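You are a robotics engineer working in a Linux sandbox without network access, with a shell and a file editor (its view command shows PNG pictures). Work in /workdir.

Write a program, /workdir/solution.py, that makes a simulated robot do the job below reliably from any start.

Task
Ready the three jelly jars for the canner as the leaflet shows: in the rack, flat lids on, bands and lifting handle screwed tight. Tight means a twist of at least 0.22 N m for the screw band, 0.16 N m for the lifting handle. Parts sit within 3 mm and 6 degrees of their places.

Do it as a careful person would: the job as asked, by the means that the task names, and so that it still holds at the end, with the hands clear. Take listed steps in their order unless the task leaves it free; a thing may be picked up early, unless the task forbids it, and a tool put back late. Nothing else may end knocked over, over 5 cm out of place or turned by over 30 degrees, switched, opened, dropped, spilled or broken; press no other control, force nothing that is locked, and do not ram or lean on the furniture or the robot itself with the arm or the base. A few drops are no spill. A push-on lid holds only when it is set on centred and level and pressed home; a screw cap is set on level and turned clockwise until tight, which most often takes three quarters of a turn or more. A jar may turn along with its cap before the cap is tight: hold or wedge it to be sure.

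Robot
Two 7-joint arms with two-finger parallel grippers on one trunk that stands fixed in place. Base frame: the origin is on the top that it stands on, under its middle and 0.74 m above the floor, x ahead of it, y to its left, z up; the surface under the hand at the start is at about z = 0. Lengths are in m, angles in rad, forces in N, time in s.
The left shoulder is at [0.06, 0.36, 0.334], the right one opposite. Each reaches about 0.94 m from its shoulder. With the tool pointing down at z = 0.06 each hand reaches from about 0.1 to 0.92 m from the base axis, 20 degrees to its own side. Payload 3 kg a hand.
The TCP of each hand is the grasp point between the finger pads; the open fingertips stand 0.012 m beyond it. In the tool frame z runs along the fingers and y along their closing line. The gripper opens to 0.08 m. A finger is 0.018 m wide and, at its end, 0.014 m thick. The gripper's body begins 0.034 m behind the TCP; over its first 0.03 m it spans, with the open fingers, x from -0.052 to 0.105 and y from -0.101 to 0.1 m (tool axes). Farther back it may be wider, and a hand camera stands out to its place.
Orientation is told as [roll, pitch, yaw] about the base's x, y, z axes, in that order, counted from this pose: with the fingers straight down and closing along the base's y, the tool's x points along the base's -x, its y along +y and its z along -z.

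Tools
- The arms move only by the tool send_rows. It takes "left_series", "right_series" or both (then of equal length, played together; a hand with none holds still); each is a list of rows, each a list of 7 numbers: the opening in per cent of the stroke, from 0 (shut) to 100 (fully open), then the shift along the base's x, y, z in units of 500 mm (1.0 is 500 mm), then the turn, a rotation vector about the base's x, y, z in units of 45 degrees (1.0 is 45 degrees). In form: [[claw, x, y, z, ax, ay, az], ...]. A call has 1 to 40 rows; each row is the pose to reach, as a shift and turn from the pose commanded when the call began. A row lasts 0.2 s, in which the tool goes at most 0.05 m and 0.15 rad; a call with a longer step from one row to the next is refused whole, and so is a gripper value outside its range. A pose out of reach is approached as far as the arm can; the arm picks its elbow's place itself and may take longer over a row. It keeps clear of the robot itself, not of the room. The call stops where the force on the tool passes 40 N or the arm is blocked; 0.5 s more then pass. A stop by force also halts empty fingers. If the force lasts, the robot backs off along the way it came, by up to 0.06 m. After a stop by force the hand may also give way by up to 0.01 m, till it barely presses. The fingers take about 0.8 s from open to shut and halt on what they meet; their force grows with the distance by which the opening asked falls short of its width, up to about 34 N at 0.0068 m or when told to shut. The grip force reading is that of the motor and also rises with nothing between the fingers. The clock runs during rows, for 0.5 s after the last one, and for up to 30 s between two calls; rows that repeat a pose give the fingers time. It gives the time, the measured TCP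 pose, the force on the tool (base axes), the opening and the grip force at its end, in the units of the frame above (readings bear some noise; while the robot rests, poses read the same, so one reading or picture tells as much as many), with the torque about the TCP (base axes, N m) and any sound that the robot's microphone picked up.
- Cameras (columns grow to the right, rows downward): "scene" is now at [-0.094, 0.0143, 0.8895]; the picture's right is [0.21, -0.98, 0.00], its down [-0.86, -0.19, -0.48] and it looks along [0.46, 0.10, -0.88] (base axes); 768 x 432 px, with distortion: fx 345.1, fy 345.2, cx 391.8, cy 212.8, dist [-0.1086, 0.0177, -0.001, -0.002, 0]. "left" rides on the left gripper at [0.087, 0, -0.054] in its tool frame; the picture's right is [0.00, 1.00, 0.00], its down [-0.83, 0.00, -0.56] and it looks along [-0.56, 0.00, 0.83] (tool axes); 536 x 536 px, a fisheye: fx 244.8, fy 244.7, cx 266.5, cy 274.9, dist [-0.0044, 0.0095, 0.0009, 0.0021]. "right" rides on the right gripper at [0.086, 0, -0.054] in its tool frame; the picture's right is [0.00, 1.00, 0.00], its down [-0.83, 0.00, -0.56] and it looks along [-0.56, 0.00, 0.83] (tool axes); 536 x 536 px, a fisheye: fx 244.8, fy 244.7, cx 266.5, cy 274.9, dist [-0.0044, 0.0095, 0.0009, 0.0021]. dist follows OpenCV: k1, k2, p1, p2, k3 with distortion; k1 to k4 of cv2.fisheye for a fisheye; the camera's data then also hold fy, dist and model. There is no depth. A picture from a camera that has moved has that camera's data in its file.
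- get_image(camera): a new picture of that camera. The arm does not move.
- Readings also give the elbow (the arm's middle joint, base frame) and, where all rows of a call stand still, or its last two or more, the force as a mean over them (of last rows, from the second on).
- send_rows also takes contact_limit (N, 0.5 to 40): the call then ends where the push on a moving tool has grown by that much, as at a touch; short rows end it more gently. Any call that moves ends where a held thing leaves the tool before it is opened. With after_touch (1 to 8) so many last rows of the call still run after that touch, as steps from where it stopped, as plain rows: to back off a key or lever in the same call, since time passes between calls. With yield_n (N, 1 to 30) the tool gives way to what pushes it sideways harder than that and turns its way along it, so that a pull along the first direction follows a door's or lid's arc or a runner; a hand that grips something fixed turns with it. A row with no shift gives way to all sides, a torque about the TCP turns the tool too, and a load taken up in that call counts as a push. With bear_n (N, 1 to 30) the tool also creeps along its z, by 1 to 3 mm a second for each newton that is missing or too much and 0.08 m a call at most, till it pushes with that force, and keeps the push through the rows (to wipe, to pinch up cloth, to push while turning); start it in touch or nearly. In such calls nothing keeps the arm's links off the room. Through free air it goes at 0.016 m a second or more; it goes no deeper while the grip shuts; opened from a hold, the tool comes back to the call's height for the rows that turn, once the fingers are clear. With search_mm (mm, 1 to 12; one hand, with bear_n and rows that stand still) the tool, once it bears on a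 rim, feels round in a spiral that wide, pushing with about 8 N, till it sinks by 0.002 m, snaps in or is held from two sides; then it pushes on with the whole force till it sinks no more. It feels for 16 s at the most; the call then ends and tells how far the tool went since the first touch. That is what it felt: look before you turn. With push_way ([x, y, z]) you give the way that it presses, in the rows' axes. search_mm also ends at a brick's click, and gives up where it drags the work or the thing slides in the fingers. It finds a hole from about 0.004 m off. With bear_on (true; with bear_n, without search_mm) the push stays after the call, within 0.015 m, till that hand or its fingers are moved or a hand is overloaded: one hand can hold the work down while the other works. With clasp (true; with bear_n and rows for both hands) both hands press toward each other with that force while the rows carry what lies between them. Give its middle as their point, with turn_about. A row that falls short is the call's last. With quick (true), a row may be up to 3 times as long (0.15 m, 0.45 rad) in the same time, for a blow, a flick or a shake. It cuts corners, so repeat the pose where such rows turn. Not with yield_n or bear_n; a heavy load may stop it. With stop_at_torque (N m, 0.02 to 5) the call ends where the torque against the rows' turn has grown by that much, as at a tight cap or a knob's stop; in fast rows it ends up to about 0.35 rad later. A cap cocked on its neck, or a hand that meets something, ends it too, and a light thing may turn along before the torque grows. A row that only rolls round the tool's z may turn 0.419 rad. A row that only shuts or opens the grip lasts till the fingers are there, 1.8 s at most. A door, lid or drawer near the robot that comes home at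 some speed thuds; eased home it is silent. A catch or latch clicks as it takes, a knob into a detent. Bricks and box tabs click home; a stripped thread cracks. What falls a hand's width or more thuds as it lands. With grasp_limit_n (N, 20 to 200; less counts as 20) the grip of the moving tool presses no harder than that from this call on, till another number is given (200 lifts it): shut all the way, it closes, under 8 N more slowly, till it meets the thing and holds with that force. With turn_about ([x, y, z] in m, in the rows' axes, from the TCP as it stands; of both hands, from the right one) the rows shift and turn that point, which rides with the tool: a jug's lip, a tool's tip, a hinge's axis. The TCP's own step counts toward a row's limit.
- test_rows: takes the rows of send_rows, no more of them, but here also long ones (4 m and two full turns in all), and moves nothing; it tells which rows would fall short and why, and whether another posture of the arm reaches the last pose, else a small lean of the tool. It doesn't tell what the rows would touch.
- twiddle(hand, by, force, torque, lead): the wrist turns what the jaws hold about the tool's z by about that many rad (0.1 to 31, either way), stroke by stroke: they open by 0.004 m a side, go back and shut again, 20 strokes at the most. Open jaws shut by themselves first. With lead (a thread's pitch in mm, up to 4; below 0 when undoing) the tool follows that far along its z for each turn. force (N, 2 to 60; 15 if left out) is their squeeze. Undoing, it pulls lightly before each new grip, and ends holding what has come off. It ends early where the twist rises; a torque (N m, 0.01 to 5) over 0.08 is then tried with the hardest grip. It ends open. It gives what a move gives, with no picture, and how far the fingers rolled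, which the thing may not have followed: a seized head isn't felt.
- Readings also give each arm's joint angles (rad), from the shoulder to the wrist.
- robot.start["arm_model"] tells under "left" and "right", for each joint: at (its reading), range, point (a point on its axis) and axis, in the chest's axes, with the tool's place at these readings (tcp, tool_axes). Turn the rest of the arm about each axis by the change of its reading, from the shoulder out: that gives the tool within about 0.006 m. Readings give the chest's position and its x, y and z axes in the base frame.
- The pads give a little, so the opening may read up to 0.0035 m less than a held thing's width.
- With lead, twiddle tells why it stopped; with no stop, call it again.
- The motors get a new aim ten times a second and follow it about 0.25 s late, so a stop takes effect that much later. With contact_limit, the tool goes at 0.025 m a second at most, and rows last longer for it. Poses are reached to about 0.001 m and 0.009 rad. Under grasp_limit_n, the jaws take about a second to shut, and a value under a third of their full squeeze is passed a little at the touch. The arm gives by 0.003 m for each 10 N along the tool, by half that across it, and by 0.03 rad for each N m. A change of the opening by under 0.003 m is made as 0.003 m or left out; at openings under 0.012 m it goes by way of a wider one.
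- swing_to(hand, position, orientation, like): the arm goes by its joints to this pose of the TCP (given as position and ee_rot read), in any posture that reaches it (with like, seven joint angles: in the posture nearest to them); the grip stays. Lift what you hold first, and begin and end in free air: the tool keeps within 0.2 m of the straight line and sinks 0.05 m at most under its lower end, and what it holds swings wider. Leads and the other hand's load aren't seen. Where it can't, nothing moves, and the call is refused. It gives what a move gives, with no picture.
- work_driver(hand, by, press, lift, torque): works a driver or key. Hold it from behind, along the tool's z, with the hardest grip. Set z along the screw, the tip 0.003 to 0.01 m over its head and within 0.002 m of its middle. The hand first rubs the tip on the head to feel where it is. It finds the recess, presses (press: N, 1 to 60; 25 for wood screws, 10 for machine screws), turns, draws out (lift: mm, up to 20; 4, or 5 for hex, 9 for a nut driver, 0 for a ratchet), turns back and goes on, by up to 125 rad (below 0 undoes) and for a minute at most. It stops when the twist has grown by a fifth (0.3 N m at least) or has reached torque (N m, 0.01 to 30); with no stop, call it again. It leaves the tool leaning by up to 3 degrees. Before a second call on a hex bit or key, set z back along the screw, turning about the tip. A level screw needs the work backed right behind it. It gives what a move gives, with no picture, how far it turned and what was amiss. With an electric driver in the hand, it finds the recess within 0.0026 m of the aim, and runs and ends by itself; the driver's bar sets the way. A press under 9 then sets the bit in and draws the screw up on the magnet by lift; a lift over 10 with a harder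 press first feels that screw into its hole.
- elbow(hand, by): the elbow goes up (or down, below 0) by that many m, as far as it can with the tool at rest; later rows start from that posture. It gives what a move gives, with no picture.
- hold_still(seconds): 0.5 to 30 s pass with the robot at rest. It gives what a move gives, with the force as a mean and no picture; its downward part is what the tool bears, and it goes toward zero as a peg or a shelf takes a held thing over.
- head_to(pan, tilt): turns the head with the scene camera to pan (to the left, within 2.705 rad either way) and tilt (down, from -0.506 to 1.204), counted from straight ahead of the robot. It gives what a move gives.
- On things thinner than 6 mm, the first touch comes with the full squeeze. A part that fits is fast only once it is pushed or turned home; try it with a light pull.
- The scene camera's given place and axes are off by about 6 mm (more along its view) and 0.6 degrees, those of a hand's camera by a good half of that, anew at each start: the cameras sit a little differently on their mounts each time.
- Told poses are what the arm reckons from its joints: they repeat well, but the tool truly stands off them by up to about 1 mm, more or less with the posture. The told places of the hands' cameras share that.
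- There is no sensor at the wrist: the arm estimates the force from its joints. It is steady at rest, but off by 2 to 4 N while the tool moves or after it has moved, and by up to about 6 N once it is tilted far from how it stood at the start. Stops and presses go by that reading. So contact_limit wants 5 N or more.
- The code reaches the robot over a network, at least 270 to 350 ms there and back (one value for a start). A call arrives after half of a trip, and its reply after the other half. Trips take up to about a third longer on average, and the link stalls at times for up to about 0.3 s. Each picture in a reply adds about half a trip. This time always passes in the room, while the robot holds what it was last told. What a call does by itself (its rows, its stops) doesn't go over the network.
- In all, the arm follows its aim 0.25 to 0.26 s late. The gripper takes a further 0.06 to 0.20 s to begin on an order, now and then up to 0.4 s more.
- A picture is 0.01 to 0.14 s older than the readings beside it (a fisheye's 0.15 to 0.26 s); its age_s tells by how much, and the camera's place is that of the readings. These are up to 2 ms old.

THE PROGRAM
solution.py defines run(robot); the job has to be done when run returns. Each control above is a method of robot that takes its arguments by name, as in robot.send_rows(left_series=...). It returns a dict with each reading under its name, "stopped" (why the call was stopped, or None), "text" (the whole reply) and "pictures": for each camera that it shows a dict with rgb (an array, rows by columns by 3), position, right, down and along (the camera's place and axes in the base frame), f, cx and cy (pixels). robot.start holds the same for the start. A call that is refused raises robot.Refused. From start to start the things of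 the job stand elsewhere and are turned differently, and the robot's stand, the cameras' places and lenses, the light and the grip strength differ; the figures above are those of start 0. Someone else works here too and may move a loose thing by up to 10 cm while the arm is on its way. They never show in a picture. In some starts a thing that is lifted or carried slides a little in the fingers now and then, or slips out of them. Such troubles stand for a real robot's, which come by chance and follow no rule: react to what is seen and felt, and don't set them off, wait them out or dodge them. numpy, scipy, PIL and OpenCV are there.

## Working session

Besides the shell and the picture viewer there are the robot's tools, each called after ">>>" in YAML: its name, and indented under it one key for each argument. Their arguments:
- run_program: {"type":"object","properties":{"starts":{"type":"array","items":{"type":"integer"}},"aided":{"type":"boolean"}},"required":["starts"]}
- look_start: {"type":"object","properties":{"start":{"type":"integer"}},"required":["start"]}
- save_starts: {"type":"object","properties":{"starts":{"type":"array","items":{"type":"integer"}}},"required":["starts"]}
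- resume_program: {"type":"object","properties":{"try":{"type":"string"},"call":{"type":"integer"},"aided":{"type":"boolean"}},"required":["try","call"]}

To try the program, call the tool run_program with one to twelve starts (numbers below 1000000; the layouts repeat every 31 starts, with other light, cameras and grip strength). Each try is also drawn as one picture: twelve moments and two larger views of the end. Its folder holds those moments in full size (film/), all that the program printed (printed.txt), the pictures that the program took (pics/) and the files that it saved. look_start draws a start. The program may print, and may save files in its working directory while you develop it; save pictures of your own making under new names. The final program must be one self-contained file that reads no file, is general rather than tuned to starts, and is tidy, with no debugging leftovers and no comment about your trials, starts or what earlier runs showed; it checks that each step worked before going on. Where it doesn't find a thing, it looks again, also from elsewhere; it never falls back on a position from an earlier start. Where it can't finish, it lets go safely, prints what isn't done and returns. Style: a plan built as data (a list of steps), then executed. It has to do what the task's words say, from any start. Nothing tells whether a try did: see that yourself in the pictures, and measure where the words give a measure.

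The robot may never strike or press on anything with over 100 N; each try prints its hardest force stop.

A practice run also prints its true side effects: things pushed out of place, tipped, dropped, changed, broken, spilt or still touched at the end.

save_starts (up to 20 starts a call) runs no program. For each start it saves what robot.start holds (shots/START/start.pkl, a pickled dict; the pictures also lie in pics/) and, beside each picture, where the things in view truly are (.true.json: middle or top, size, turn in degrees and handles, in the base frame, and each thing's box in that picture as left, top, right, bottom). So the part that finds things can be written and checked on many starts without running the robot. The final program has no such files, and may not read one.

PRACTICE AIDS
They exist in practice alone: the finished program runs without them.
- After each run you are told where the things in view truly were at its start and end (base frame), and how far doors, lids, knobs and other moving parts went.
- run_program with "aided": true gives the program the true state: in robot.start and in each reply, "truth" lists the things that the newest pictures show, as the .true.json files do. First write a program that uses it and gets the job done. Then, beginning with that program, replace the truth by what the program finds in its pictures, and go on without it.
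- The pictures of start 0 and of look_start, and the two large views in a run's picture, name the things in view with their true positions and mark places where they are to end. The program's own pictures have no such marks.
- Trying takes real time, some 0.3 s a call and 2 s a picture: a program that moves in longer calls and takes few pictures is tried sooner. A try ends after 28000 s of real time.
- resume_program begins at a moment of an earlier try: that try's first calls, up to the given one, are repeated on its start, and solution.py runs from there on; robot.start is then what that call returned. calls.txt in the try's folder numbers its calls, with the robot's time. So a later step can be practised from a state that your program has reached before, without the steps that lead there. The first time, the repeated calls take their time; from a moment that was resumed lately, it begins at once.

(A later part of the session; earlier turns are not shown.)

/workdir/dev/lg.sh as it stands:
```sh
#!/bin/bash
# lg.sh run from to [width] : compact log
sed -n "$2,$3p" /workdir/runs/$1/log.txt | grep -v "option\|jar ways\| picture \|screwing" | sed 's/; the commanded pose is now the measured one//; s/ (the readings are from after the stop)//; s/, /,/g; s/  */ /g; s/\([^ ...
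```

View /workdir/dev/a.png

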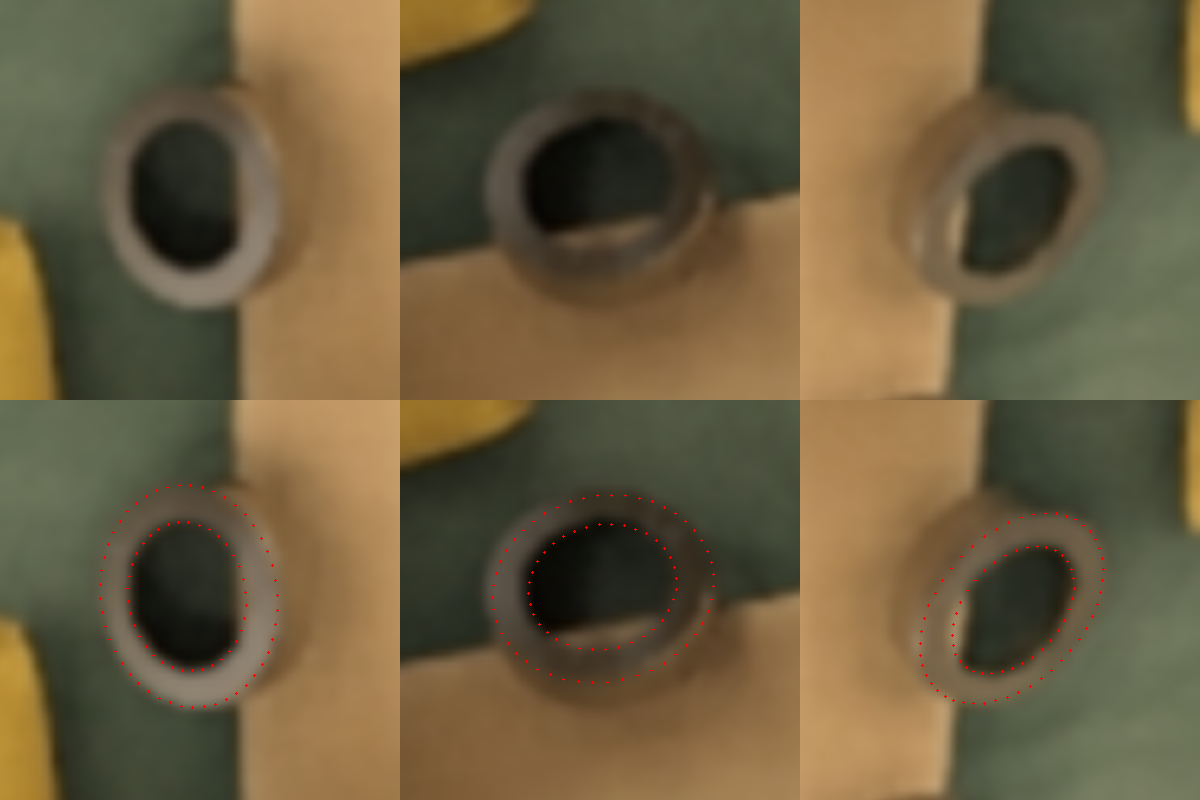

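```bash
cd /workdir; dev/lg.sh 033_start85 349 570 200 | grep -v "found handle\|found band"
```

```text
STEP flat lid onto jar 3
PLAN lid [ .4338 -.2135 .0295] tilt 0 2
 #121 l 231.0 [.3284,.0346,.1302] [.005,-.073,2.881] F [.9,-1.0,-.4] Tz -.1 w .0693 .1 q [.82,.05,.06,2.62,.09,.53,-2.6] 
route left [ .4338 -.2135 .1098] [ 1.01 .69 -.02 1.66 .02 .8 -2.94] 1 free top .13
 #122 l 233.7 [.4342,-.2136,.1089] [.003,-.002,2.356] F [.6,-1.4,.3] Tz -.09 w .0693 .0 q [.96,.69,.04,1.66,-.03,.8,-2.92] 
 near lid [ .3135 -.9119] [ .1615 -.6326 . ] [ .1517 -.2794] .93
 ERR lid [.1 .6 .5] tilt .0 true 0 [.434,-.215,.029] -92.0
 #124 l 235.5 [.4337,-.2147,.0957] [-.002,.005,2.358] F [1.0,-1.6,.5] Tz -.06 w .0693 .0 q [.96,.71,.04,1.66,-.04,.77,-2.91] 
 #125 l 238.9 [.4337,-.2142,.0399] [.003,-.002,2.356] F [.9,-1.5,-.5] Tz -.13 w .0693 .0 q [.95,.82,.05,1.62,-.05,.7,-2.9] 
 #126 l 241.0 [.4338,-.2144,.0403] [-.004,-.005,2.356] F [.9,-1.6,-.1] Tz -.02 w .0471 43.2 q [.95,.83,.05,1.62,-.06,.71,-2.9] 
 #127 l 242.6 [.4341,-.2142,.0983] [-.004,-.005,2.356] F [.3,-1.5,-.8] Tz -.15 w .0471 42.8 q [.96,.71,.04,1.65,-.04,.79,-2.91] 
route left [ .3244 -.0554 .1358] [ .98 .18 .03 2.43 -.01 .54 -3.18] 1 held top .14
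 #128 l 245.0 [.3245,-.0553,.1355] [.0,.002,2.1] F [1.5,-.9,.0] Tz -.02 w .0471 42.7 q [.89,.18,.11,2.43,-.04,.53,-3.15] 
 grip lid (.2 .0 10.8 p.0 r.0) slid (.0 1.8 -.6 p-.5 r-.0) .56 -> .92
 ERR lid by touch [-.6 .1 .3] tilt .1 true 0 [.325,-.056,.125] -107.0
 stack 2 jar [ .9964 -.5086] .8206
 ERR jar [-.5 -.1 . ] tilt .0 true 0 [.326,-.056,.034] -119.0
 #130 l 247.5 [.3255,-.0561,.0845] [-.002,.004,2.098] F [1.4,.3,.0] Tz .07 w .0347 .2 q [.93,.31,.07,2.42,-.05,.41,-3.14] ['stopped in row 5 (left hand): the held thing left the tool']
TROUBLE the lid is no longer between the fingers 
 #131 l 249.3 [.3256,-.0561,.0843] [-.002,.002,2.098] F [1.4,.6,-.3] Tz .05 w .0484 .2 q [.93,.31,.07,2.42,-.05,.41,-3.14] 
 #132 l 250.8 [.3253,-.056,.1244] [-.002,.004,2.098] F [1.0,-2.0,.8] Tz -.05 w .0484 .1 q [.91,.21,.09,2.43,-.04,.51,-3.15] 
 #133 l 252.0 [.3248,-.0554,.1346] [-.002,.004,2.098] F [.1,-1.2,1.2] Tz -.08 w .0484 .1 q [.91,.18,.09,2.43,-.04,.53,-3.16] 
route left [.44 .32 .34] [ .19 -.52 -.08 2.57 -.05 1.1 -1.43] 1 free top .34
 #134 l 255.4 [.4397,.3205,.3405] [.005,.004,-1.566] F [1.1,-.8,.9] Tz -.07 w .0484 .1 q [.2,-.52,-.09,2.57,-.06,1.09,-1.42] 
route right [.2723 .0157 .1985] [ 1.09 -.12 -.03 2.61 -.01 .66 1.37] 1 free top .34
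 #135 r 258.9 [.4797,-.2347,.2679] [-.009,.0,.628] F [-1.6,-2.0,1.4] Tz .06 w .0664 .1 q [.38,-.25,-.09,2.52,-.04,.86,-.31] 
 #136 r 262.2 [.2719,.016,.198] [-.002,.004,-.316] F [.2,-1.8,2.4] Tz .23 w .0664 .1 q [1.03,-.12,.03,2.6,.01,.66,1.36] 
route right [ .3492 -.0391 .2133] [ .73 -.05 .16 2.43 -.17 .99 -.49] 1 free top .21
 #138 r 266.3 [.349,-.039,.2134] [.002,.26,1.489] F [-1.7,-2.0,1.0] Tz .18 w .0664 .1 q [.8,-.05,.08,2.43,-.17,.99,-.49] 
route right [ .3765 -.0255 .2133] [ .64 -.09 .23 2.52 -.38 .7 -1.43] 1 free top .21
 #140 r 269.2 [.3766,-.0259,.2134] [.002,.262,2.594] F [-2.2,-2.4,.6] Tz .07 w .0664 .2 q [.66,-.09,.22,2.52,-.38,.7,-1.43] 
 rack rim [-.1312 -.4782] .8149
 rack turn -5.0 2.7
 ERR rack [-.4 -.5 -. ] tilt .0 true 0 [.352,-.01,.013] -90.0
 cup 0 .0 1.0
 stack 0 lid [-.1 5.6] .817
 ERR lid [-. .6 . ] tilt .0 true 0 [.405,-.011,.065] -62.0
 cup 1 .0 1.0
 stack 1 lid [-4. -1.] .8796
 ERR lid [.1 .4 . ] tilt .0 true 0 [.327,.034,.065] -137.0
 cup 2 .0094 .7527
 found jar [.3257 .0401 .0357] tilt 103 .36 apart .006
 found jar [ .4027 -.0085 .027 ] tilt 28 .27 apart .008
 found jar [ .3537 -.0021 .0466] tilt 12 .17 apart .047
 lid ways 7 72
 lid ways 0 72
 lid ways 10 46
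 lid ways 1 40
 lid ways 0 49
 found lid [.327 .0344 .0649] tilt 1 .89 apart .000
 found lid [ .4048 -.0107 .066 ] tilt 5 .87 apart .001
 found lid [ .3259 -.0567 .0646] tilt 8 .76 apart .091
 placed? lid off [ 4.5 -2.3] moved [-.0394 .2807] score .63 tipped .75 tilt 7.8
 ERR lid [ .9 -.4 . ] tilt .0 true 0 [.325,-.056,.065] -105.0
 ERR lid [ .9 -.7 -.4] tilt 8.0 true 0 [.325,-.056,.065] -105.0
 found lid [ .3175 -.0521 .0345] tilt 21 .38 apart .032
 found lid [.3239 .0472 .0459] tilt 10 .31 apart .023
STEP flat lid onto jar 3
PLAN lid [ .3259 -.0567 .0646] tilt 8 2
route right [ .44 -.56 .34] [-.51 -.36 .03 2.43 .01 1.07 -.49] 1 free top .34
 #142 r 278.4 [.4397,-.5605,.3399] [.0,.0,.0] F [.3,-.4,1.6] Tz -.07 w .0664 .0 q [-.51,-.36,.02,2.44,.01,1.07,-.49] 
 #143 l 279.8 [.4398,.3201,.3403] [.004,.003,-1.568] F [1.0,-.9,.9] Tz .02 w .0694 .1 q [.2,-.52,-.09,2.57,-.06,1.09,-1.42] 
route left [ .336 -.0618 .1441] [ .98 .23 . 2.29 .1 .75 -2.71] 1 free top .34
 #144 l 282.6 [.3357,-.0622,.1443] [-.002,-.14,2.67] F [1.5,-.7,.3] Tz .06 w .0694 .1 q [1.0,.22,-.02,2.29,.1,.75,-2.72] 
 near lid [-2.1 .9] [-.9 .6 -1. ] [-.5625 .0745] .86
 ERR lid [-.6 -.1 -1.4] tilt 2.2 true 0 [.325,-.056,.065] -105.0
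 #146 l 284.5 [.3276,-.0556,.1291] [.018,-.038,2.679] F [.9,-1.3,.2] Tz .02 w .0694 .1 q [1.01,.2,-.02,2.4,.07,.56,-2.67] 
 #147 l 287.9 [.3243,-.0561,.074] [.017,-.04,2.67] F [.6,-1.0,.7] Tz -.02 w .0694 .1 q [1.0,.34,.0,2.4,.08,.43,-2.68] 
 #148 l 289.9 [.3244,-.0562,.0741] [.014,-.033,2.67] F [.3,-.7,.4] Tz -.03 w .0478 43.2 q [1.0,.34,.0,2.4,.07,.43,-2.67] 
 #149 l 291.3 [.3241,-.0562,.1033] [.012,-.033,2.671] F [.6,-.8,-1.5] Tz -.05 w .0478 42.4 q [1.0,.26,.0,2.41,.06,.49,-2.66] 
route left [ .3211 -.0542 .1355] [ .98 .17 .02 2.44 -.01 .53 -2.13] 1 held top .14
 #150 l 293.2 [.3209,-.054,.1357] [.002,-.005,3.136] F [.6,-1.1,-2.5] Tz -.03 w .0478 42.9 q [.95,.17,.06,2.44,-.01,.54,-2.13] 
 grip lid (.3 .0 10.5 p.0 r.0) slid (.1 2.0 -1.7 p-.4 r-.0) .12 -> .68
 ERR lid by touch [-.8 -1. 1.8] tilt .3 true 2 [.322,-.055,.127] -78.0
 stack 2 jar [ 3.5 -.3] .1911
 ERR jar [ 2. -.5 -62. ] tilt .0 true 2 [.323,-.054,.096] -92.0
 rack rim [1.3 .3] .5845
 rack turn .0 3.0
 ERR rack [ .8 -.2 -. ] tilt .0 true 0 [.352,-.01,.013] -90.0
 stack 2 jar [ 2.3 -.7] .1992
 ERR jar [ 1.9 -.5 -62. ] tilt .0 true 2 [.323,-.054,.096] -92.0
route left [ .2671 -.008 .1977] [ .87 -.15 .2 2.63 .05 .66 1.02] 1 held top .20
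 #152 l 299.3 [.2669,-.008,.1977] [.002,-.002,.0] F [1.4,-1.3,-2.4] Tz -.02 w .0478 42.5 q [.83,-.15,.23,2.63,.05,.66,1.02] 
 stack 2 jar [-5. -1.6] .0764
 ERR jar [ -9.3 -89.4 . ] tilt .0 true 0 [.327,.034,.034] -89.0
 rack rim [-1.8 -.5] .7218
 rack turn -40.0 1.2
 ERR rack [-1. -.7 -. ] tilt .0 true 0 [.352,-.01,.013] -90.0
 stack 2 jar [-.4 3.2] .1845
 ERR jar [-27.6 -55.6 . ] tilt .0 true 0 [.327,.034,.034] -89.0
TROUBLE the place for the lid does not show 
 #154 l 301.1 [.2668,-.0081,.2078] [.002,-.002,-.002] F [1.4,-1.0,-3.0] Tz -.12 w .0478 42.6 q [.84,-.18,.23,2.63,.06,.69,1.01] 
route left [.51 .4096 .098 ] [ .45 .23 -.52 2.55 .28 .41 1.26] 2 held top .24
 #155 l 305.4 [.5764,.2724,.2427] [-.286,.03,1.113] F [-.4,-1.4,-3.0] Tz .01 w .0478 43.4 q [.52,-.04,-.36,2.46,.21,.47,1.1] 
 #156 l 307.6 [.5105,.4091,.0983] [-.003,-.002,1.567] F [2.1,-1.2,-1.3] Tz .0 w .0478 42.3 q [.44,.22,-.5,2.55,.27,.4,1.26] 
 grip lid (.3 .0 10.5 p.0 r.0) slid (.0 2.0 -2.0 p-.1 r-.0) .34 -> .72
 ERR lid by touch [-1.8 .5 1.2] tilt .2 true 3 [.511,.407,.089] -168.0
 #158 l 310.6 [.5104,.4094,.0702] [.003,-.002,1.567] F [-.5,-1.9,-2.7] Tz -.05 w .0478 42.5 q [.39,.31,-.43,2.53,.37,.35,1.19] ["stopped in row 8 (left hand): the force on the tool changed by as much 
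 #159 l 313.8 [.511,.4088,.07] [.003,-.002,1.567] F [-.9,-2.6,6.8] Tz -.1 w .0478 43.5 q [.39,.31,-.43,2.53,.37,.35,1.19] 
 #160 l 315.0 [.511,.4088,.07] [.003,-.002,1.567] F [-.8,-2.6,6.7] Tz -.11 w .0478 42.7 q [.39,.31,-.43,2.53,.37,.35,1.19] 
 #161 l 316.3 [.5111,.4088,.07] [.003,-.002,1.567] F [-.8,-2.4,6.7] Tz -.1 w .0478 42.3 q [.39,.31,-.43,2.53,.37,.36,1.19] 
 #162 l 317.6 [.511,.4088,.07] [.003,-.002,1.567] F [.2,-2.4,3.9] Tz -.12 w .0478 43.5 q [.39,.31,-.43,2.53,.37,.35,1.19] 
 #163 l 318.8 [.5108,.4089,.07] [.002,-.002,1.567] F [1.2,-2.3,1.8] Tz -.05 w .0478 43.0 q [.39,.31,-.43,2.53,.38,.35,1.19] 
 #164 l 320.8 [.5107,.4088,.07] [.005,-.002,1.569] F [.0,-2.0,-.7] Tz -.03 w .0617 .1 q [.39,.31,-.43,2.53,.37,.35,1.19] 
 #165 l 322.2 [.51,.4098,.1083] [.004,-.002,1.569] F [1.2,-1.0,.9] Tz -.12 w .0617 .1 q [.46,.19,-.53,2.55,.23,.44,1.3] 
 #166 l 323.4 [.5101,.4098,.1082] [.005,-.002,1.569] F [1.2,-.9,1.0] Tz -.1 w .0617 .0 q [.46,.19,-.53,2.55,.23,.44,1.3] 
route left [.44 .32 .34] [ .07 -.52 .03 2.57 .02 1.1 .09] 1 free top .34
 #167 l 326.1 [.4401,.3195,.3408] [-.002,-.004,.003] F [.4,-.3,.2] Tz -.12 w .0617 .0 q [.07,-.52,.04,2.57,.02,1.09,.09] 
route right [ .3233 -.003 .2133] [ .84 -.07 .02 2.47 .31 .88 .91] 1 free top .34
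 #168 r 329.4 [.3231,-.0025,.2129] [.002,.262,-.26] F [-1.7,.6,2.3] Tz .1 w .0664 .1 q [.76,-.07,.11,2.47,.32,.88,.9] 
route right [ .3449 -.0389 .2133] [ .76 -.05 .13 2.43 -.13 1.01 -.38] 1 free top .21
 #170 r 332.7 [.3451,-.0391,.2138] [.003,.26,1.342] F [-2.5,.0,1.7] Tz .11 w .0664 .1 q [.76,-.05,.12,2.43,-.12,1.0,-.38] 
route right [ .3806 -.0135 .2133] [ .49 -.09 .37 2.56 -.35 .54 -1.89] 1 free top .21
 #172 r 336.3 [.3807,-.0132,.2128] [-.002,.259,3.042] F [-2.3,-2.3,-.9] Tz .07 w .0664 .1 q [.59,-.09,.27,2.56,-.36,.55,-1.88] 
 rack rim [ 1. -.7] .6367
 rack turn 38.0 1.5
 ERR rack [-. -1.4 -. ] tilt .0 true 0 [.352,-.01,.013] -90.0
 cup 0 .0202 1.0
 stack 0 lid [-.2 2.2] .7418
 ERR lid [ .2 -. . ] tilt .0 true 0 [.405,-.011,.065] -62.0
 cup 1 .0 1.0
 stack 1 lid [-1.7 -.3] .8891
 ERR lid [.4 . . ] tilt .0 true 0 [.327,.034,.065] -137.0
 cup 2 .0 .0
 found jar [ .4041 -.009 .0241] tilt 19 .22 apart .010
 lid ways 13 72
 lid ways 2 72
 lid ways 0 52
 lid ways 1 60
 found lid [.3274 .0342 .0646] tilt 1 .91 apart .000
 found lid [ .4051 -.0111 .0653] tilt 4 .74 apart .000
 found lid [.3267 .0429 .051 ] tilt 7 .39 apart .017
 found lid [ .4106 -.0067 .0529] tilt 15 .39 apart .014
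route right [ .44 -.56 .34] [-.34 -.37 -.14 2.43 -.05 1.07 -2.01] 1 free top .34
 #174 r 341.6 [.4396,-.5609,.3399] [.0,-.004,1.571] F [-.7,.5,1.4] Tz -.01 w .0664 .0 q [-.34,-.37,-.14,2.43,-.05,1.07,-2.01] 
route left [.4536 .3917 .2132] [-.01 -.15 -.12 2.55 .14 .98 .44] 1 free top .34
 #175 l 343.3 [.454,.3912,.2135] [-.002,.264,.656] F [1.5,-.5,.1] Tz -.03 w .0617 .0 q [-.01,-.15,-.12,2.54,.14,.98,.44] 
route left [.4632 .4362 .2132] [-.73 -.19 .63 2.57 -.15 .86 -.96] 1 free top .22
 #177 l 346.8 [.4632,.4356,.2139] [.0,.263,-.948] F [.7,-.6,1.5] Tz .02 w .0617 .1 q [-.72,-.19,.62,2.57,-.16,.86,-.96] 
route left [.5057 .4279 .2132] [-.7 -.2 .58 2.69 -.09 .4 -2.48] 1 free top .21
 #179 l 351.1 [.506,.428,.2131] [.002,.262,-2.442] F [1.4,.4,-.9] Tz .04 w .0617 .1 q [-.62,-.19,.5,2.68,-.13,.41,-2.45] 
 lid ways 2 72
 lid ways 3 72
 lid ways 2 72
 found lid [.5103 .4078 .0634] tilt 3 .78 apart .416
 ERR lid [-.7 .8 1.4] tilt 3.3 true 0 [.511,.407,.062] -169.0
 found lid [.511 .4071 .0615] tilt 5 .78 apart .002
 found lid [.5105 .4078 .063 ] tilt 4 .77 apart .000
 ERR handle [ .7 -.5 2.1] tilt 94.0 true 93 [.499,.243,.019] 54.0
STEP jar 3 into the rack
route left [.3598 .2325 .3138] [ .17 -.49 -. 2.61 .43 1.37 .79] 1 free top .31
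 #181 l 360.2 [.3595,.2327,.3136] [-.002,.522,.78] F [.7,.3,.7] Tz -.1 w .0617 .1 q [.16,-.49,.0,2.61,.43,1.37,.79] 
```

```bash
cd /workdir; dev/lg.sh 033_start84 405 432 220; echo ...; dev/lg.sh 033_start84 648 694 200 | grep -v "found handle"; echo; dev/lg.sh 033_start112 278 302 260; dev/lg.sh 033_start112 232 250 260; dev/lg.sh 033_start112 424 442 260
```

```text
STEP screw band onto jar 1
PLAN band [ .3666 -.4122 .0195] tilt 0 0
route left [.44 .24 .34] [-.1 -.5 .37 2.52 .19 1.1 -1.43] 2 free top .34
 #149 l 284.5 [.2991,-.0517,.264] [-.079,.068,3.122] F [1.7,-.3,-.7] Tz -.27 w .0615 .1 q [.46,-.13,.61,2.38,-.03,.91,-2.08] 
 #150 l 286.6 [.4402,.2405,.3398] [.002,-.004,-1.567] F [.4,-.4,.2] Tz -.25 w .0615 .1 q [-.11,-.5,.38,2.52,.21,1.1,-1.44] 
 #151 r 288.2 [.3599,-.5598,.3401] [-.003,.002,1.574] F [.7,.8,-2.2] Tz -.1 w .0757 .1 q [-.51,-.6,-.07,2.62,-.04,1.11,-2.12] 
route right [ .3708 -.4146 .0983] [-2.06 1.3 1.49 2.81 -1.49 1.31 -1.89] 3 free top .34
 #152 r 291.2 [.3965,-.6054,.161] [.667,.087,2.03] F [2.2,2.5,-2.3] Tz -.03 w .0757 .1 q [-1.21,.18,.79,2.4,-.73,1.18,-1.92] 
 #153 r 293.9 [.4902,-.3893,.2187] [.274,.187,2.69] F [2.1,.2,-3.8] Tz -.15 w .0757 .1 q [-1.71,.8,1.81,2.52,-1.19,1.28,-1.82] 
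REFUSED 3 [-1.71 .8 1.81 2.52 -1.19 1.28 -1.82] [-2.06 1.3 1.49 2.81 -1.49 1.31 -1.89] it found no way there; nothing moved
 #154 r 295.8 [.4272,-.4334,.1458] [.169,.042,2.626] F [2.5,.0,-2.8] Tz .06 w .0757 .2 q [-1.89,1.02,1.65,2.67,-1.33,1.27,-1.86] 
REFUSED 2 [-1.89 1.02 1.65 2.67 -1.33 1.27 -1.86] [-2.06 1.3 1.49 2.81 -1.49 1.31 -1.89] it found no way there; nothing moved
 #155 r 297.3 [.3962,-.4306,.1179] [.094,-.02,2.616] F [2.5,.1,-2.8] Tz -.18 w .0757 .0 q [-1.98,1.12,1.58,2.75,-1.39,1.25,-1.88] 
REFUSED 1 [-1.98 1.12 1.58 2.75 -1.39 1.25 -1.88] [-2.06 1.3 1.49 2.81 -1.49 1.31 -1.89] it found no way there; nothing moved
 #156 r 298.7 [.3825,-.4239,.1066] [.053,-.045,2.618] F [1.0,.7,-2.8] Tz -.04 w .0757 .0 q [-2.01,1.16,1.54,2.78,-1.42,1.24,-1.89] 
REFUSED 0 [-2.01 1.16 1.54 2.78 -1.42 1.24 -1.89] [-2.06 1.3 1.49 2.81 -1.49 1.31 -1.89] it found no way there; nothing moved
TROUBLE the right arm has no clear way 
 #157 r 300.3 [.3828,-.424,.1163] [.053,-.045,2.616] F [-.3,.7,-3.4] Tz -.13 w .0757 .0 q [-2.03,1.16,1.57,2.78,-1.39,1.26,-1.9] 
route right [ .3905 -.4158 .2022] [-.36 -.12 .2 2.53 .01 1.25 -.03] 3 free top .20
 #158 r 303.6 [.4652,-.4836,.1469] [.19,.133,2.053] F [1.0,.7,-4.3] Tz -.12 w .0757 .0 q [-1.8,.71,1.54,2.52,-1.14,1.09,-1.47] 
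...
STEP screw band onto jar 3
PLAN band [ .2616 -.4238 .0186] tilt 22 2
 #262 r 504.3 [.3289,-.0635,.135] [-.002,-.009,1.113] F [-.7,.2,-2.7] Tz -.02 w .076 .0 q [1.14,-.04,-.31,2.73,-.02,.44,-.26] 
route right [ .2507 -.4512 .1091] [-1.56 .23 .63 2.73 -2.71 -.47 -3.06] 1 free top .13
 #263 r 507.6 [.4555,-.2884,.1133] [-.067,.314,2.969] F [-.2,-.6,-1.4] Tz .17 w .076 .1 q [-.13,.09,.08,2.73,-1.35,-.02,-1.68] 
 #264 r 510.8 [.2504,-.4509,.1087] [.201,.332,-1.388] F [-1.1,-.2,-.7] Tz -.09 w .076 .1 q [-1.54,.22,.59,2.73,-2.7,-.47,-3.09] 
 #265 r 512.0 [.2509,-.451,.092] [.195,.325,-1.391] F [-2.5,-.2,-.7] Tz -.11 w .076 .1 q [-1.51,.29,.56,2.72,-2.72,-.41,-3.06] 
 near band [-1.8 -2.1] [-1.1 -1.5 -.4] [-.6084 -.6158] .08
TROUBLE the band is not where it was seen 
 #267 r 513.9 [.2511,-.4513,.1088] [.194,.325,-1.391] F [-1.4,.5,-2.6] Tz -.01 w .076 .0 q [-1.52,.22,.59,2.73,-2.7,-.47,-3.08] 
route right [ .2855 -.4273 .2022] [-.44 -.44 .2 2.84 .02 1.25 -.14] 1 free top .20
 #268 r 517.0 [.384,-.583,.1471] [.337,.444,2.351] F [.6,-.9,-3.4] Tz -.11 w .076 .0 q [-.96,-.11,.38,2.79,-1.34,.39,-1.61] 
 #269 r 520.0 [.2855,-.4274,.2023] [.003,.524,-.147] F [2.2,1.7,-2.7] Tz -.17 w .076 .0 q [-.43,-.44,.19,2.84,.02,1.25,-.14] 
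route right [ .3407 -.5217 .1601] [-.75 -.22 .21 2.79 .18 .83 -2.94] 1 free top .20
 #271 r 525.3 [.3411,-.5213,.1602] [.004,-.258,2.248] F [-1.3,3.2,-3.1] Tz -.13 w .076 .1 q [-.66,-.22,.12,2.79,.15,.82,-2.92] 
route right [ .3851 -.4476 .1601] [-.18 -.17 -.08 2.74 -.04 .84 -3.18] 1 free top .16
 #273 r 527.8 [.3857,-.4473,.1596] [.005,-.262,2.955] F [-.6,.7,-1.8] Tz -.06 w .076 .1 q [-.18,-.17,-.08,2.74,-.05,.84,-3.17] 
 found jar [ .3525 -.2244 .0456] tilt 14 .17 apart .077
 lid ways 0 15
 found lid [ .3639 -.495 .0714] tilt 32 .18 apart .344
 found band [ .1857 -.437 .0103] tilt 2 .78 apart .401
 ERR band [-.7 -3.1 -.5] tilt .0 true 0 [.186,-.434,.008] -158.0
 found band [ .2657 -.4215 .018 ] tilt 12 .09 apart .083
STEP screw band onto jar 3
PLAN band [ .1853 -.4371 .0075] tilt 0 2
PLAN band [ .1853 -.4371 .0075] tilt 0 None
TROUBLE there is no room to grasp a band 
 #275 r 543.4 [.3852,-.4474,.17] [.005,-.262,2.951] F [.6,1.2,-3.2] Tz -.07 w .076 .1 q [-.18,-.2,-.08,2.73,-.05,.87,-3.17] 

STEP back lid
 #98 r 210.0 [.5075,-.1407,.2078] [.002,.258,3.098] F [-.7,.6,1.3] Tz -.05 w .0693 .0 q [.47,-.02,-.01,2.53,-.3,.43,-2.37] ['stops so far: 1,the hardest at 40 N']
route right [ .6055 -.1403 .097 ] [ .35 .48 .03 2.08 -.03 .59 -2.48] 2 free top .21
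 #99 r 211.7 [.5344,-.1453,.1074] [.044,.026,2.911] F [-.2,2.4,2.8] Tz .07 w .0693 .0 q [.42,.31,.01,2.32,-.11,.52,-2.38] ['stops so far: 1,the hardest at 40 N']
 #100 r 213.2 [.6054,-.1403,.0972] [.002,.002,2.882] F [-1.2,-.3,1.2] Tz .1 w .0693 .0 q [.34,.48,.04,2.08,-.04,.59,-2.47] ['stops so far: 1,the hardest at 40 N']
 #101 r 214.5 [.6057,-.1404,.0828] [-.005,-.002,2.881] F [-.3,-.1,.9] Tz .02 w .0693 .0 q [.33,.51,.05,2.07,-.04,.56,-2.48] ['stops so far: 1,the hardest at 40 N']
 near lid [-.1672 .5342] [-.113 .1504 . ] [-.0455 .3928] .82
 ERR lid [.3 .2 .5] tilt 180.0 true 180 [.605,-.14,.002] 86.0
 #103 r 216.3 [.6052,-.1391,.0677] [.009,-.002,2.88] F [.6,-.1,1.8] Tz .18 w .0693 .1 q [.34,.54,.04,2.06,-.05,.55,-2.46] ['stops so far: 1,the hardest at 40 N']
 #104 r 219.6 [.6057,-.1399,.0167] [.0,.005,2.878] F [-1.8,2.0,9.8] Tz -.05 w .0694 .8 q [.34,.66,.04,2.03,-.07,.44,-2.44] ['stops so far: 1,the hardest at 40 N']
 #105 r 221.5 [.6055,-.14,.0171] [-.004,.005,2.88] F [-1.4,2.8,7.1] Tz -.06 w .0693 .1 q [.33,.66,.05,2.04,-.07,.44,-2.45] ['stops so far: 1,the hardest at 40 N']
 #106 r 222.8 [.6059,-.1397,.0172] [-.005,.003,2.88] F [-1.5,2.2,5.8] Tz .0 w .0694 .5 q [.33,.66,.05,2.04,-.07,.44,-2.45] ['stops so far: 1,the hardest at 40 N']
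 #107 r 224.1 [.6059,-.1397,.0172] [-.005,.003,2.88] F [-1.6,2.2,5.7] Tz -.01 w .0694 .4 q [.33,.66,.05,2.04,-.07,.44,-2.45] ['stops so far: 1,the hardest at 40 N']
 #108 r 225.4 [.6056,-.1396,.0174] [-.007,.003,2.881] F [-.9,1.9,5.4] Tz .0 w .0694 .0 q [.33,.66,.05,2.04,-.07,.44,-2.45] ['stops so far: 1,the hardest at 40 N']
 #109 r 226.7 [.6046,-.1402,.018] [-.009,.002,2.881] F [-.3,2.3,4.4] Tz .0 w .0693 .0 q [.32,.65,.05,2.04,-.06,.44,-2.46] ['stops so far: 1,the hardest at 40 N']
 #110 r 228.5 [.6048,-.1404,.018] [-.005,.002,2.873] F [-.7,1.7,2.9] Tz -.01 w .0 23.4 q [.33,.65,.05,2.04,-.06,.44,-2.45] ['stops so far: 1,the hardest at 40 N']
 #111 r 230.2 [.6048,-.1404,.018] [-.005,.002,2.873] F [-.9,2.3,2.3] Tz -.02 w .0141 .0 q [.33,.65,.05,2.04,-.06,.44,-2.45] ['stops so far: 1,the hardest at 40 N']
TROUBLE Traceback (most recent call last):
STEP drag lid
 #85 r 176.6 [.5586,-.1417,.1932] [.0,-.002,2.895] F [-.9,1.0,2.0] Tz .1 w .0 27.9 q [.35,.18,.07,2.22,-.02,.74,-2.47] ['stops so far: 1,the hardest at 40 N']
route right [ .5533 -.1266 .097 ] [ .4 .39 .04 2.24 -.03 .52 -1.89] 1 free top .19
 #86 r 178.4 [.5532,-.1263,.0974] [.002,.0,2.353] F [-.8,.7,2.5] Tz .18 w .0 27.1 q [.44,.38,.01,2.23,-.01,.52,-1.9] ['stops so far: 1,the hardest at 40 N']
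 #87 r 180.1 [.5529,-.1268,.0363] [-.004,.0,2.356] F [-1.5,2.3,1.5] Tz .07 w .0 26.9 q [.42,.53,.02,2.21,-.02,.4,-1.9] ['stops so far: 1,the hardest at 40 N']
 #88 r 185.0 [.5539,-.1262,.0178] [-.006,.002,2.356] F [-2.8,2.4,8.1] Tz .02 w .0 26.8 q [.42,.58,.02,2.19,-.03,.36,-1.9] ['stops so far: 1,the hardest at 40 N']
 #89 r 188.9 [.6161,-.1426,.0178] [-.004,.0,2.358] F [-2.8,1.6,7.5] Tz .03 w .0 27.2 q [.34,.67,.03,2.0,-.03,.47,-1.96] ['stops so far: 1,the hardest at 40 N']
 #90 r 190.8 [.6157,-.1439,.0947] [-.004,.002,2.356] F [1.3,1.7,.4] Tz .04 w .0 27.4 q [.33,.5,.04,2.05,-.04,.6,-1.96] ['stops so far: 1,the hardest at 40 N']
route right [ .3997 -.1428 .1934] [ .52 -.19 .05 2.7 .02 .64 .56] 2 free top .19
 #91 r 193.8 [.577,-.139,.1007] [.021,.032,1.264] F [-1.7,1.1,.7] Tz .04 w .0 27.3 q [.39,.42,.02,2.15,-.03,.61,-.83] ['stops so far: 1,the hardest at 40 N']
 #92 r 196.8 [.3996,-.1429,.193] [.002,.003,.0] F [.3,1.5,1.6] Tz .02 w .0 26.9 q [.55,-.19,.02,2.7,.01,.64,.56] ['stops so far: 1,the hardest at 40 N']
route right [ .4677 -.2207 .1934] [ .29 -.11 .04 2.61 .01 .65 -1.08] 1 free top .19
 #94 r 200.7 [.4673,-.2203,.1933] [.002,.0,1.4] F [-1.7,2.2,1.7] Tz .08 w .0 26.9 q [.37,-.12,-.04,2.61,-.01,.65,-1.06] ['stops so far: 1,the hardest at 40 N']
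route right [ .5075 -.1411 .2076] [ .78 -.03 -.33 2.53 -.33 .42 -2.36] 1 free top .21
 #96 r 204.2 [.5074,-.1404,.2079] [.002,.258,3.102] F [-.6,.7,1.4] Tz -.04 w .0 27.2 q [.47,-.02,-.01,2.53,-.31,.43,-2.38] ['stops so far: 1,the hardest at 40 N']
 lid ways 0 57
STEP drag band
 #160 r 342.2 [.5077,-.088,.2076] [.0,.262,3.101] F [-1.4,1.5,.7] Tz .04 w .0 25.5 q [.28,.04,.27,2.44,-.35,.47,-2.25] ['stops so far: 1,the hardest at 40 N']
route right [ .5362 -.1047 .097 ] [ .32 .38 .16 2.25 -.12 .52 -2.83] 1 free top .21
 #161 r 344.0 [.5364,-.1046,.0969] [.003,-.003,-2.882] F [-.7,2.0,1.7] Tz -.01 w .0 25.8 q [.29,.38,.19,2.25,-.15,.52,-2.8] ['stops so far: 1,the hardest at 40 N']
 #162 r 345.5 [.5355,-.1043,.0472] [.002,.003,-2.876] F [-.6,.0,1.7] Tz .08 w .0 25.1 q [.31,.5,.16,2.23,-.2,.42,-2.77] ['stops so far: 1,the hardest at 40 N']
 #163 r 350.3 [.5358,-.104,.0279] [.002,.003,-2.876] F [-2.6,-.5,10.4] Tz .08 w .0 24.8 q [.32,.55,.15,2.22,-.22,.38,-2.76] ['stops so far: 1,the hardest at 40 N']
 #164 r 354.2 [.5043,-.16,.0234] [-.009,.012,-2.876] F [-1.5,2.1,10.6] Tz .09 w .0 24.8 q [.22,.48,.15,2.4,-.25,.26,-2.81] ['stops so far: 1,the hardest at 40 N']
 #165 r 355.8 [.5033,-.161,.0922] [-.002,.003,-2.876] F [-2.2,2.3,.7] Tz .08 w .0 25.2 q [.15,.28,.25,2.44,-.17,.42,-2.87] ['stops so far: 1,the hardest at 40 N']
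route right [ .3997 -.1468 .1934] [ .55 -.2 .01 2.7 . .64 .56] 1 free top .19
 #166 r 361.6 [.3993,-.1464,.193] [.003,-.002,.004] F [-.2,2.0,.0] Tz .16 w .0 25.1 q [.52,-.2,.04,2.71,.02,.63,.54] ['stops so far: 1,the hardest at 40 N']
route right [ .4837 -.2256 .1934] [ .12 -.08 .19 2.57 .02 .65 -1.31] 1 free top .19
 #168 r 365.9 [.4834,-.2252,.1931] [.004,.002,1.604] F [-1.6,1.8,.3] Tz .02 w .0 25.2 q [.2,-.08,.11,2.56,.01,.66,-1.3] ['stops so far: 1,the hardest at 40 N']
route right [ .507 -.1506 .2076] [ .57 -.03 -.12 2.53 -.38 .47 -2.13] 1 free top .21
 #170 r 368.6 [.5071,-.15,.2074] [.004,.262,2.904] F [-1.1,.8,.0] Tz .11 w .0 25.6 q [.28,-.03,.17,2.52,-.36,.47,-2.14] ['stops so far: 1,the hardest at 40 N']
 lid ways 0 48
 lid ways 23 48
```

```bash
cd /workdir; cat dev/src/20_arm.py; sed -n 1,75p dev/fake.py | cut -c1-260; cat /tmp/dryflip.py
```

```text
# --------------------------------------------------------------------------- the arm's model

def turn_between(axis, a, b):
    """Angle about a unit axis that takes the vector(s) a to b."""
    return np.arctan2(np.cross(a, b) @ axis, np.sum(a * b, -1) - (a @ axis) * (b @ axis))


def two_turns(outer, inner, a, b):
    """Both angle pairs about two square axes, inner first, that take a to b (nan where none does)."""
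    on_outer, on_inner = b @ outer, a @ inner
    rest = np.sum(a * a, -1) - on_outer ** 2 - on_inner ** 2
    side = np.sqrt(np.where(rest >= 0.0, rest, np.nan)) * np.array([[1.0], [-1.0]])
    middle = on_outer[:, None] * outer + on_inner[:, None] * inner + side[..., None] * np.cross(outer, inner)
    return turn_between(outer, middle, b).ravel(), turn_between(inner, a, middle).ravel()


def hand_points(opening):
    """Points on the fingers and on the gripper's body with its camera (tool frame), and a margin for each."""
    fingers = [(x, side * (opening / 2.0 + out), z)
               for z, thick in ((0.012, 0.014), (0.0, 0.015), (-0.012, 0.02), (-0.024, 0.027))
               for x in (-0.009, 0.0, 0.009) for out in (0.0, thick) for side in (-1.0, 1.0)]
    across = np.linspace(-0.1, 0.1, 11)
    body = np.vstack([grid((-0.028, 0.0, 0.028), across, (-0.036,)), grid((-0.031, 0.031), across, (-0.065, -0.1)),
                      grid((-0.051,), (-0.025, 0.0, 0.025), (-0.048, -0.07, -0.095)),
                      grid((0.055, 0.08, 0.103), (-0.018, 0.0, 0.018), (-0.036, -0.08))])
    return np.vstack([fingers, body]), np.repeat([0.0, 0.004], [len(fingers), len(body)])


class Chain:
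    """Kinematics of one arm, with balls that cover its links."""

    def __init__(self, model, chest):
        axis, point = unit(model["axis"]), np.array(model["point"]) + chest
        tool = frame(np.array(model["tcp"]) + chest, Rotation.from_matrix(np.transpose(model["tool_axes"])).as_matrix())
        for j in range(6, -1, -1):
            back = spin(axis[j], -model["at"][j], point[j])
            axis[j + 1:], point[j + 1:], tool = axis[j + 1:] @ back[:3, :3].T, carry(back, point[j + 1:]), back @ tool
        self.axis, self.point, self.tool = axis, point, tool
        self.low, self.high = np.array(model["range"]).T
        self.shoulder, upper, elbow, self.wrist = point[0], point[2], point[3], point[5]
        fore = self.wrist + axis[4] * ((elbow - self.wrist) @ axis[4])
        flange, palm = carry(tool, [(0.0, 0.0, -0.27), (0.0, 0.0, -0.12)])
        self.bones = [(2, (self.shoulder + upper) / 2.0, upper, 0.065),
                      (3, elbow - 0.06 * axis[3], elbow + 0.06 * axis[3], 0.065),
                      (4, fore + 0.15 * (self.wrist - fore), fore + 0.75 * (self.wrist - fore), 0.065),
                      (4, self.wrist - 0.07 * axis[5], self.wrist + 0.07 * axis[5], 0.055),
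                      (6, flange, palm, 0.047)]
        self.radii = np.repeat([bone[3] for bone in self.bones], 4)

    def links(self, q):
        poses = [spin(self.axis[0], q[..., 0], self.point[0])]
        for j in range(1, 7):
            poses.append(poses[-1] @ spin(self.axis[j], q[..., j], self.point[j]))
        return poses

    def place(self, q):
        """Tool pose(s) and the centres of the links' balls at the joint angles q."""
        links = self.links(q)
        balls = [carry(links[j], np.linspace(a, b, 4)) for j, a, b, _ in self.bones]
        return links[6] @ self.tool, np.concatenate(balls, -2)

    def column(self):
        """The fixed foot and the shoulder."""
        foot = self.shoulder * (1.0, 1.0, 0.0)
        return [block(foot + (-0.15, -0.09, 0.0), foot + (0.0, 0.09, 0.13)),
                Solid(frame(foot), (0.07, 0.2)),
                capsule(foot + 0.26 * Z, self.shoulder, 0.1)]

    def solids(self, q):
        """The whole arm as an obstacle."""
        tool, balls = self.place(q)
        limbs = [capsule(balls[4 * i], balls[4 * i + 3], bone[3]) for i, bone in enumerate(self.bones)]
        hand = [Solid(tool @ frame((0.0, 0.0, -0.068)), (0.032, 0.102, 0.035)),
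                Solid(tool @ frame((0.0, 0.0, -0.011)), (0.012, 0.067, 0.024)),
                Solid(tool @ frame((0.026, 0.0, -0.065)), (0.08, 0.025, 0.032))]
        return self.column() + limbs + hand

    def margin(self, q):
        return np.minimum(q - self.low, self.high - q).min(-1)

    def slopes(self, q):
        """Tool pose(s), and how the tool shifts and turns with each joint."""
        links = np.stack(self.links(q), -3)
        tool, turned = links[..., 6, :, :] @ self.tool, links[..., :3, :3]
        axes, pivots = (turned @ self.axis[..., None])[..., 0], (turned @ self.point[..., None])[..., 0]
        levers = tool[..., None, :3, 3] - pivots - links[..., :3, 3]
        return tool, np.swapaxes(np.concatenate([np.cross(axes, levers), axes], -1), -1, -2)

    def agility(self, q):
        """Near zero in postures from which the tool cannot move every way."""
        return np.linalg.svd(self.slopes(q)[1], compute_uv=False)[..., -1]

    def follow(self, q, pose):
        """The posture in which rows leave the arm at a nearby pose, moving its joints least; None if out of reach."""
        start = q
        for _ in range(6):
            tool, slopes = self.slopes(q)
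            miss = np.concatenate(twist(tool, pose))
            if np.linalg.norm(miss) < 0.001:
                return q if np.linalg.norm(q - start) < 0.8 else None
            q = q + np.linalg.pinv(slopes, 0.005) @ miss
        return None

    def postures(self, poses, last=None):
        """All postures that reach the poses, for a set of angles of the last joint: (pose index, q)."""
        axis, point = self.axis, self.point
        if last is None:
            last = np.linspace(self.low[6] + 0.12, self.high[6] - 0.12, 48)
        last = np.broadcast_to(last, (len(poses), np.shape(last)[-1]))
        index, q7 = np.repeat(np.arange(len(poses)), last.shape[1]), last.ravel()
        sixth = (poses @ inverse(self.tool))[index] @ spin(axis[6], -q7, point[6])
        shoulder = carry(inverse(sixth), [self.shoulder])[:, 0] - self.wrist
        upper, fore = self.shoulder - point[3], self.wrist - point[3]
        cosine = (upper @ upper + fore @ fore - np.sum(shoulder ** 2, -1)) / (
            2.0 * np.linalg.norm(upper) * np.linalg.norm(fore))
        q4 = turn_between(axis[3], fore, upper) - np.arccos(np.where(np.abs(cosine) < 1.0, cosine, np.nan))
        q4 = np.mod(q4, 2.0 * np.pi)
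        keep = (q4 > self.low[3]) & (q4 < self.high[3])
        index, q4, q7, sixth, shoulder = index[keep], q4[keep], q7[keep], sixth[keep], shoulder[keep]
        bent = carry(spin(axis[3], -q4, point[3]), [self.shoulder])[:, 0] - self.wrist
        q5, q6 = two_turns(axis[4], axis[5], shoulder, bent)
        index, q4, q7, sixth = np.tile(index, 2), np.tile(q4, 2), np.tile(q7, 2), np.tile(sixth, (2, 1, 1))
        third = (sixth @ spin(axis[5], -q6) @ spin(axis[4], -q5) @ spin(axis[3], -q4))[:, :3, :3]
        q1, q2 = two_turns(axis[0], axis[1], np.tile(axis[2], (len(third), 1)), third @ axis[2])
        rest = (spin(axis[1], -q2) @ spin(axis[0], -q1))[:, :3, :3] @ np.tile(third, (2, 1, 1))
        q3 = turn_between(axis[2], axis[1], rest @ axis[1])
        q = np.stack([q1, q2, q3, *(np.tile(v, 2) for v in (q4, q5, q6, q7))], -1)
        keep = self.margin(q) > 0.0
        return np.tile(index, 2)[keep], q[keep]


"""kinematic stand-in for the robot with perception stubs, for dry runs of the planner"""
import sys,time; sys.path.insert(0,'/workdir/dev')
from common import *
import lib as S
from lib import *
class Fake:
    class Refused(Exception): pass
    def __init__(s,n):
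        s.start=start(n); s.start['truth']=None; s.r=dict(s.start); s.r['text']=''; s.n=0; s.job=None
        s.C={h:Chain(s.start['arm_model'][h],np.array(s.start['chest position'])) for h in('left','right')}
    def put(s,h,T,q,dt,stopped=None):
        s.r=dict(s.r); s.r[h+'_position']=T[:3,3].tolist(); s.r[h+'_ee_rot']=Rotation.from_matrix(T[:3,:3]@TOOL_DOWN).as_euler('xyz').tolist(); s.r[h+'_joint angles']=list(q); s.n+=1; S._T['n']=0
        s.r['clock']+=dt+.9; s.r['stopped']=stopped; return s.r
    def swing_to(s,hand,position,orientation,like):
        dt=1+1.2*np.abs(np.array(like)-s.r[hand+'_joint angles']).max()
        return s.put(hand,frame(position,Rotation.from_euler('xyz',orientation).as_matrix()@TOOL_DOWN),like,dt)
    def send_rows(s,**k):
        h='left' if 'left_series' in k else 'right'; q=np.array(s.r[h+'_joint angles']); stopped=None
        T=T0=frame(s.r[h+'_position'],Rotation.from_euler('xyz',s.r[h+'_ee_rot']).as_matrix()@TOOL_DOWN)
        R=np.array(k[h+'_series']); assert 1<=len(R)<=40,len(R)
        for r in R:
            T1=frame(T0[:3,3]+r[1:4]*.5,Rotation.from_rotvec(r[4:]*np.pi/4).as_matrix()@T0[:3,:3])
            if 'bear_n' in k and r[6]: T1[2,3]+=r[6]*np.pi/4*(0.00076 if s.cur.kind is BAND else 0.00016)
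            q1=s.C[h].follow(q,T1)
            if q1 is None or s.C[h].margin(q1)<0: S.log('FAKE no ik'); print('no ik'); break
            q,T=q1,T1
            if 'stop_at_torque' in k:
                th=s.cur; 
                if s.job.world.turned[th.place]-r[6]*np.pi/4>th.kind.thread.turn: stopped='the torque grew'; break
        s.r[h+'_grip_width']=r[0]*0.0008 if r[0]>0 else s.w
        return s.put(h,T,q,.2*len(R),stopped)
def pose_of(t,kind,rng):
    tl=np.radians(t['tilt']); a=rng.uniform(0,6.28)
    if kind is HANDLE: a=np.radians(t['yaw'])+np.pi/2
    return along(np.array(t['centre']),[np.sin(tl)*np.cos(a),np.sin(tl)*np.sin(a),np.cos(tl)])
def dry(n):
    f=Fake(n); T=truth(n); rng=np.random.default_rng(n)
    g=lambda nm:[t for t in T if t['name'].endswith(nm)]
    def survey(job):
        w=job.world; lp=lambda t,d:level_pose(*t['centre'][:2],np.radians(t['yaw']+d))
        w.rack=lp(g('rack')[0],RACKYAW); w.far=w.rack[0,3]+0.38; w.left=w.rack[1,3]+.61
        w.leaflet=lp(g('leaflet')[0],90); w.boards={LID_BOARD:lp(g('lid board')[0],90)}
        if g('jar board'): w.boards[JAR_BOARD]=lp(g('jar board')[0],90)
        if w.things: raise Trouble('second survey')
        for kind in KINDS:
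            for t in g(kind.name):
                p=pose_of(t,kind,rng)
                if t['tilt'] and kind is not HANDLE:
                    P=[pose_of(t,kind,rng) for _ in range(60)]
                    p=max(P,key=lambda p:-abs(clearance(carry(p,kind.points()),w.ground()[1:])-0.0))
                if t['tilt'] and kind is HANDLE:
                    tl=np.radians(t['tilt']); V=[View(f.start['pictures']['scene'])]
                    P=[along(np.array(t['centre']),[np.sin(tl)*np.cos(a),np.sin(tl)*np.sin(a),np.cos(tl)]) for a in np.radians(t['yaw']+np.array([270,90] if n!=1 else [90]))]
                    p=max(P,key=lambda p:HANDLE.likeness(V,shifted(p,grid((-.008,0,.008),(-.008,0,.008),(0,)))).max())
                if ONLY and kind is not HANDLE:
                    k=len([x for x in w.things if x.kind is kind]); th=Thing(kind,frame((*carry(w.rack,CUPS)[k,:2],kind.thread.home if kind.thread else kind.seat)),[],1); th.place=k; w.tight[k]=True; w.things.append(th); continue
                w.things.append(Thing(kind,p,[],1))
        for lid in g('lid'): w.pedestals.append(Solid(frame(np.array(lid['centre']) * (1.0, 1.0, 0.0)), (0.017, PEDESTAL_TOP - 0.001)))
        job.overviews=[View(f.start['pictures']['scene'])]
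    Job.survey=survey; Job.look_again=lambda s,m:None
    import types; Hand.look=lambda s:types.SimpleNamespace(eye=(s.pose@s.mount)[:3,3])
    def sight(s,hand):
        hid=hand.chain.solids(hand.q)+s.world.standing(); V=hand.other.look_at_other(hid); hand.other.park(); r=s.world.rack[:3,3]; tube=carry(hand.pose@hand.grip,np.linspace(-0.06,0.03,7)[:,None]*Z)
        print("SIGHT",n,hand.side,S.describe(hand.grip),"wrist az %.0f"%np.degrees(np.arctan2(-hand.pose[1,2],-hand.pose[0,2])),[(int(np.degrees(np.arctan2(*(v.eye-r)[1::-1]))),int(np.degrees(np.arctan2(v.eye[2]-.08,np.linalg.norm((v.eye-r)[:2])))),int(100*np.
    Job.sight=sight
    Hand.follow_slip=Hand.past_load=Hand.press=lambda s,v:True
    World.refine=lambda *a:None; World.locate_stack=World.still_placed=World.locate_rack=World.review_rack=lambda *a:True
    def shut(s,kind,height): f.w=kind.width(height); _shut(s,kind,height)
    Hand.shut_on=shut
    Hand.bear=lambda s,force,gap=0,**k: s.glide(shifted(s.pose,-gap*Z),0.0016)
    def gtt(s,hand,thing): f.cur=thing; return _gtt(s,hand,thing)
    Job.close_on=gtt
    f.job=job=Job(f)
    plan=[st for st in PLAN if st.kind is HANDLE or st.place<len(g('jar'))]
    un=job.carry_out(plan)
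import sys; sys.path.insert(0,'/workdir/dev')
import fake, lib as S, numpy as np, time
from lib import *
def co(job,plan):
    for hand in job.hands: hand.rise(max(0.37 - hand.pose[2, 3], 0.0)); hand.rest = hand.q
    job.survey(); w=job.world
    for kind in (LID,BAND):
        t0=time.time()
        thing=w.loose(kind)[0]; move=job.plan_grasp(thing,None); job.take(thing,move); h=move.hand; h.grip=h.grip@FLIP; thing.pose=thing.pose@FLIP
        job.set_down(h); print(kind.name,h.side,thing.middle.round(3),round(time.time()-t0,1))
        thing.pose=along((*thing.middle[:2],-kind.bottom),-Z); move=job.plan_grasp(thing,None); job.take(thing,move); job.set_down(move.hand); print(' back',move.hand.side,S.describe(move.grip),thing.middle.round(3),round(time.time()-t0,1))
    for k,j in enumerate(w.loose(JAR)): j.pose=frame((*carry(w.rack,CUPS)[k,:2],0.034)); j.place=k
    for a in (60,180,300):
        t0=time.time(); lid=w.loose(LID)[0]; lid.pose=along(carry(w.rack,[[0.06*np.cos(np.radians(a)),0.06*np.sin(np.radians(a)),0.0025]])[0],-Z)
        m=job.plan_drag(lid); print('drag',a,lid.middle.round(3),m and (m.hand.side,round(m.cost,1),twist(m.way[2],m.way[4])[0].round(3),round(180-np.degrees(tilt_of(m.way[2])))),round(time.time()-t0,1))
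    return []
Job.carry_out=co
import os; os.chdir('/tmp')
for n in map(int,sys.argv[1:]):
    S._LOG[:]=[open(f'/tmp/dry{n}.txt','w',buffering=1)]; fake.dry(n)
```

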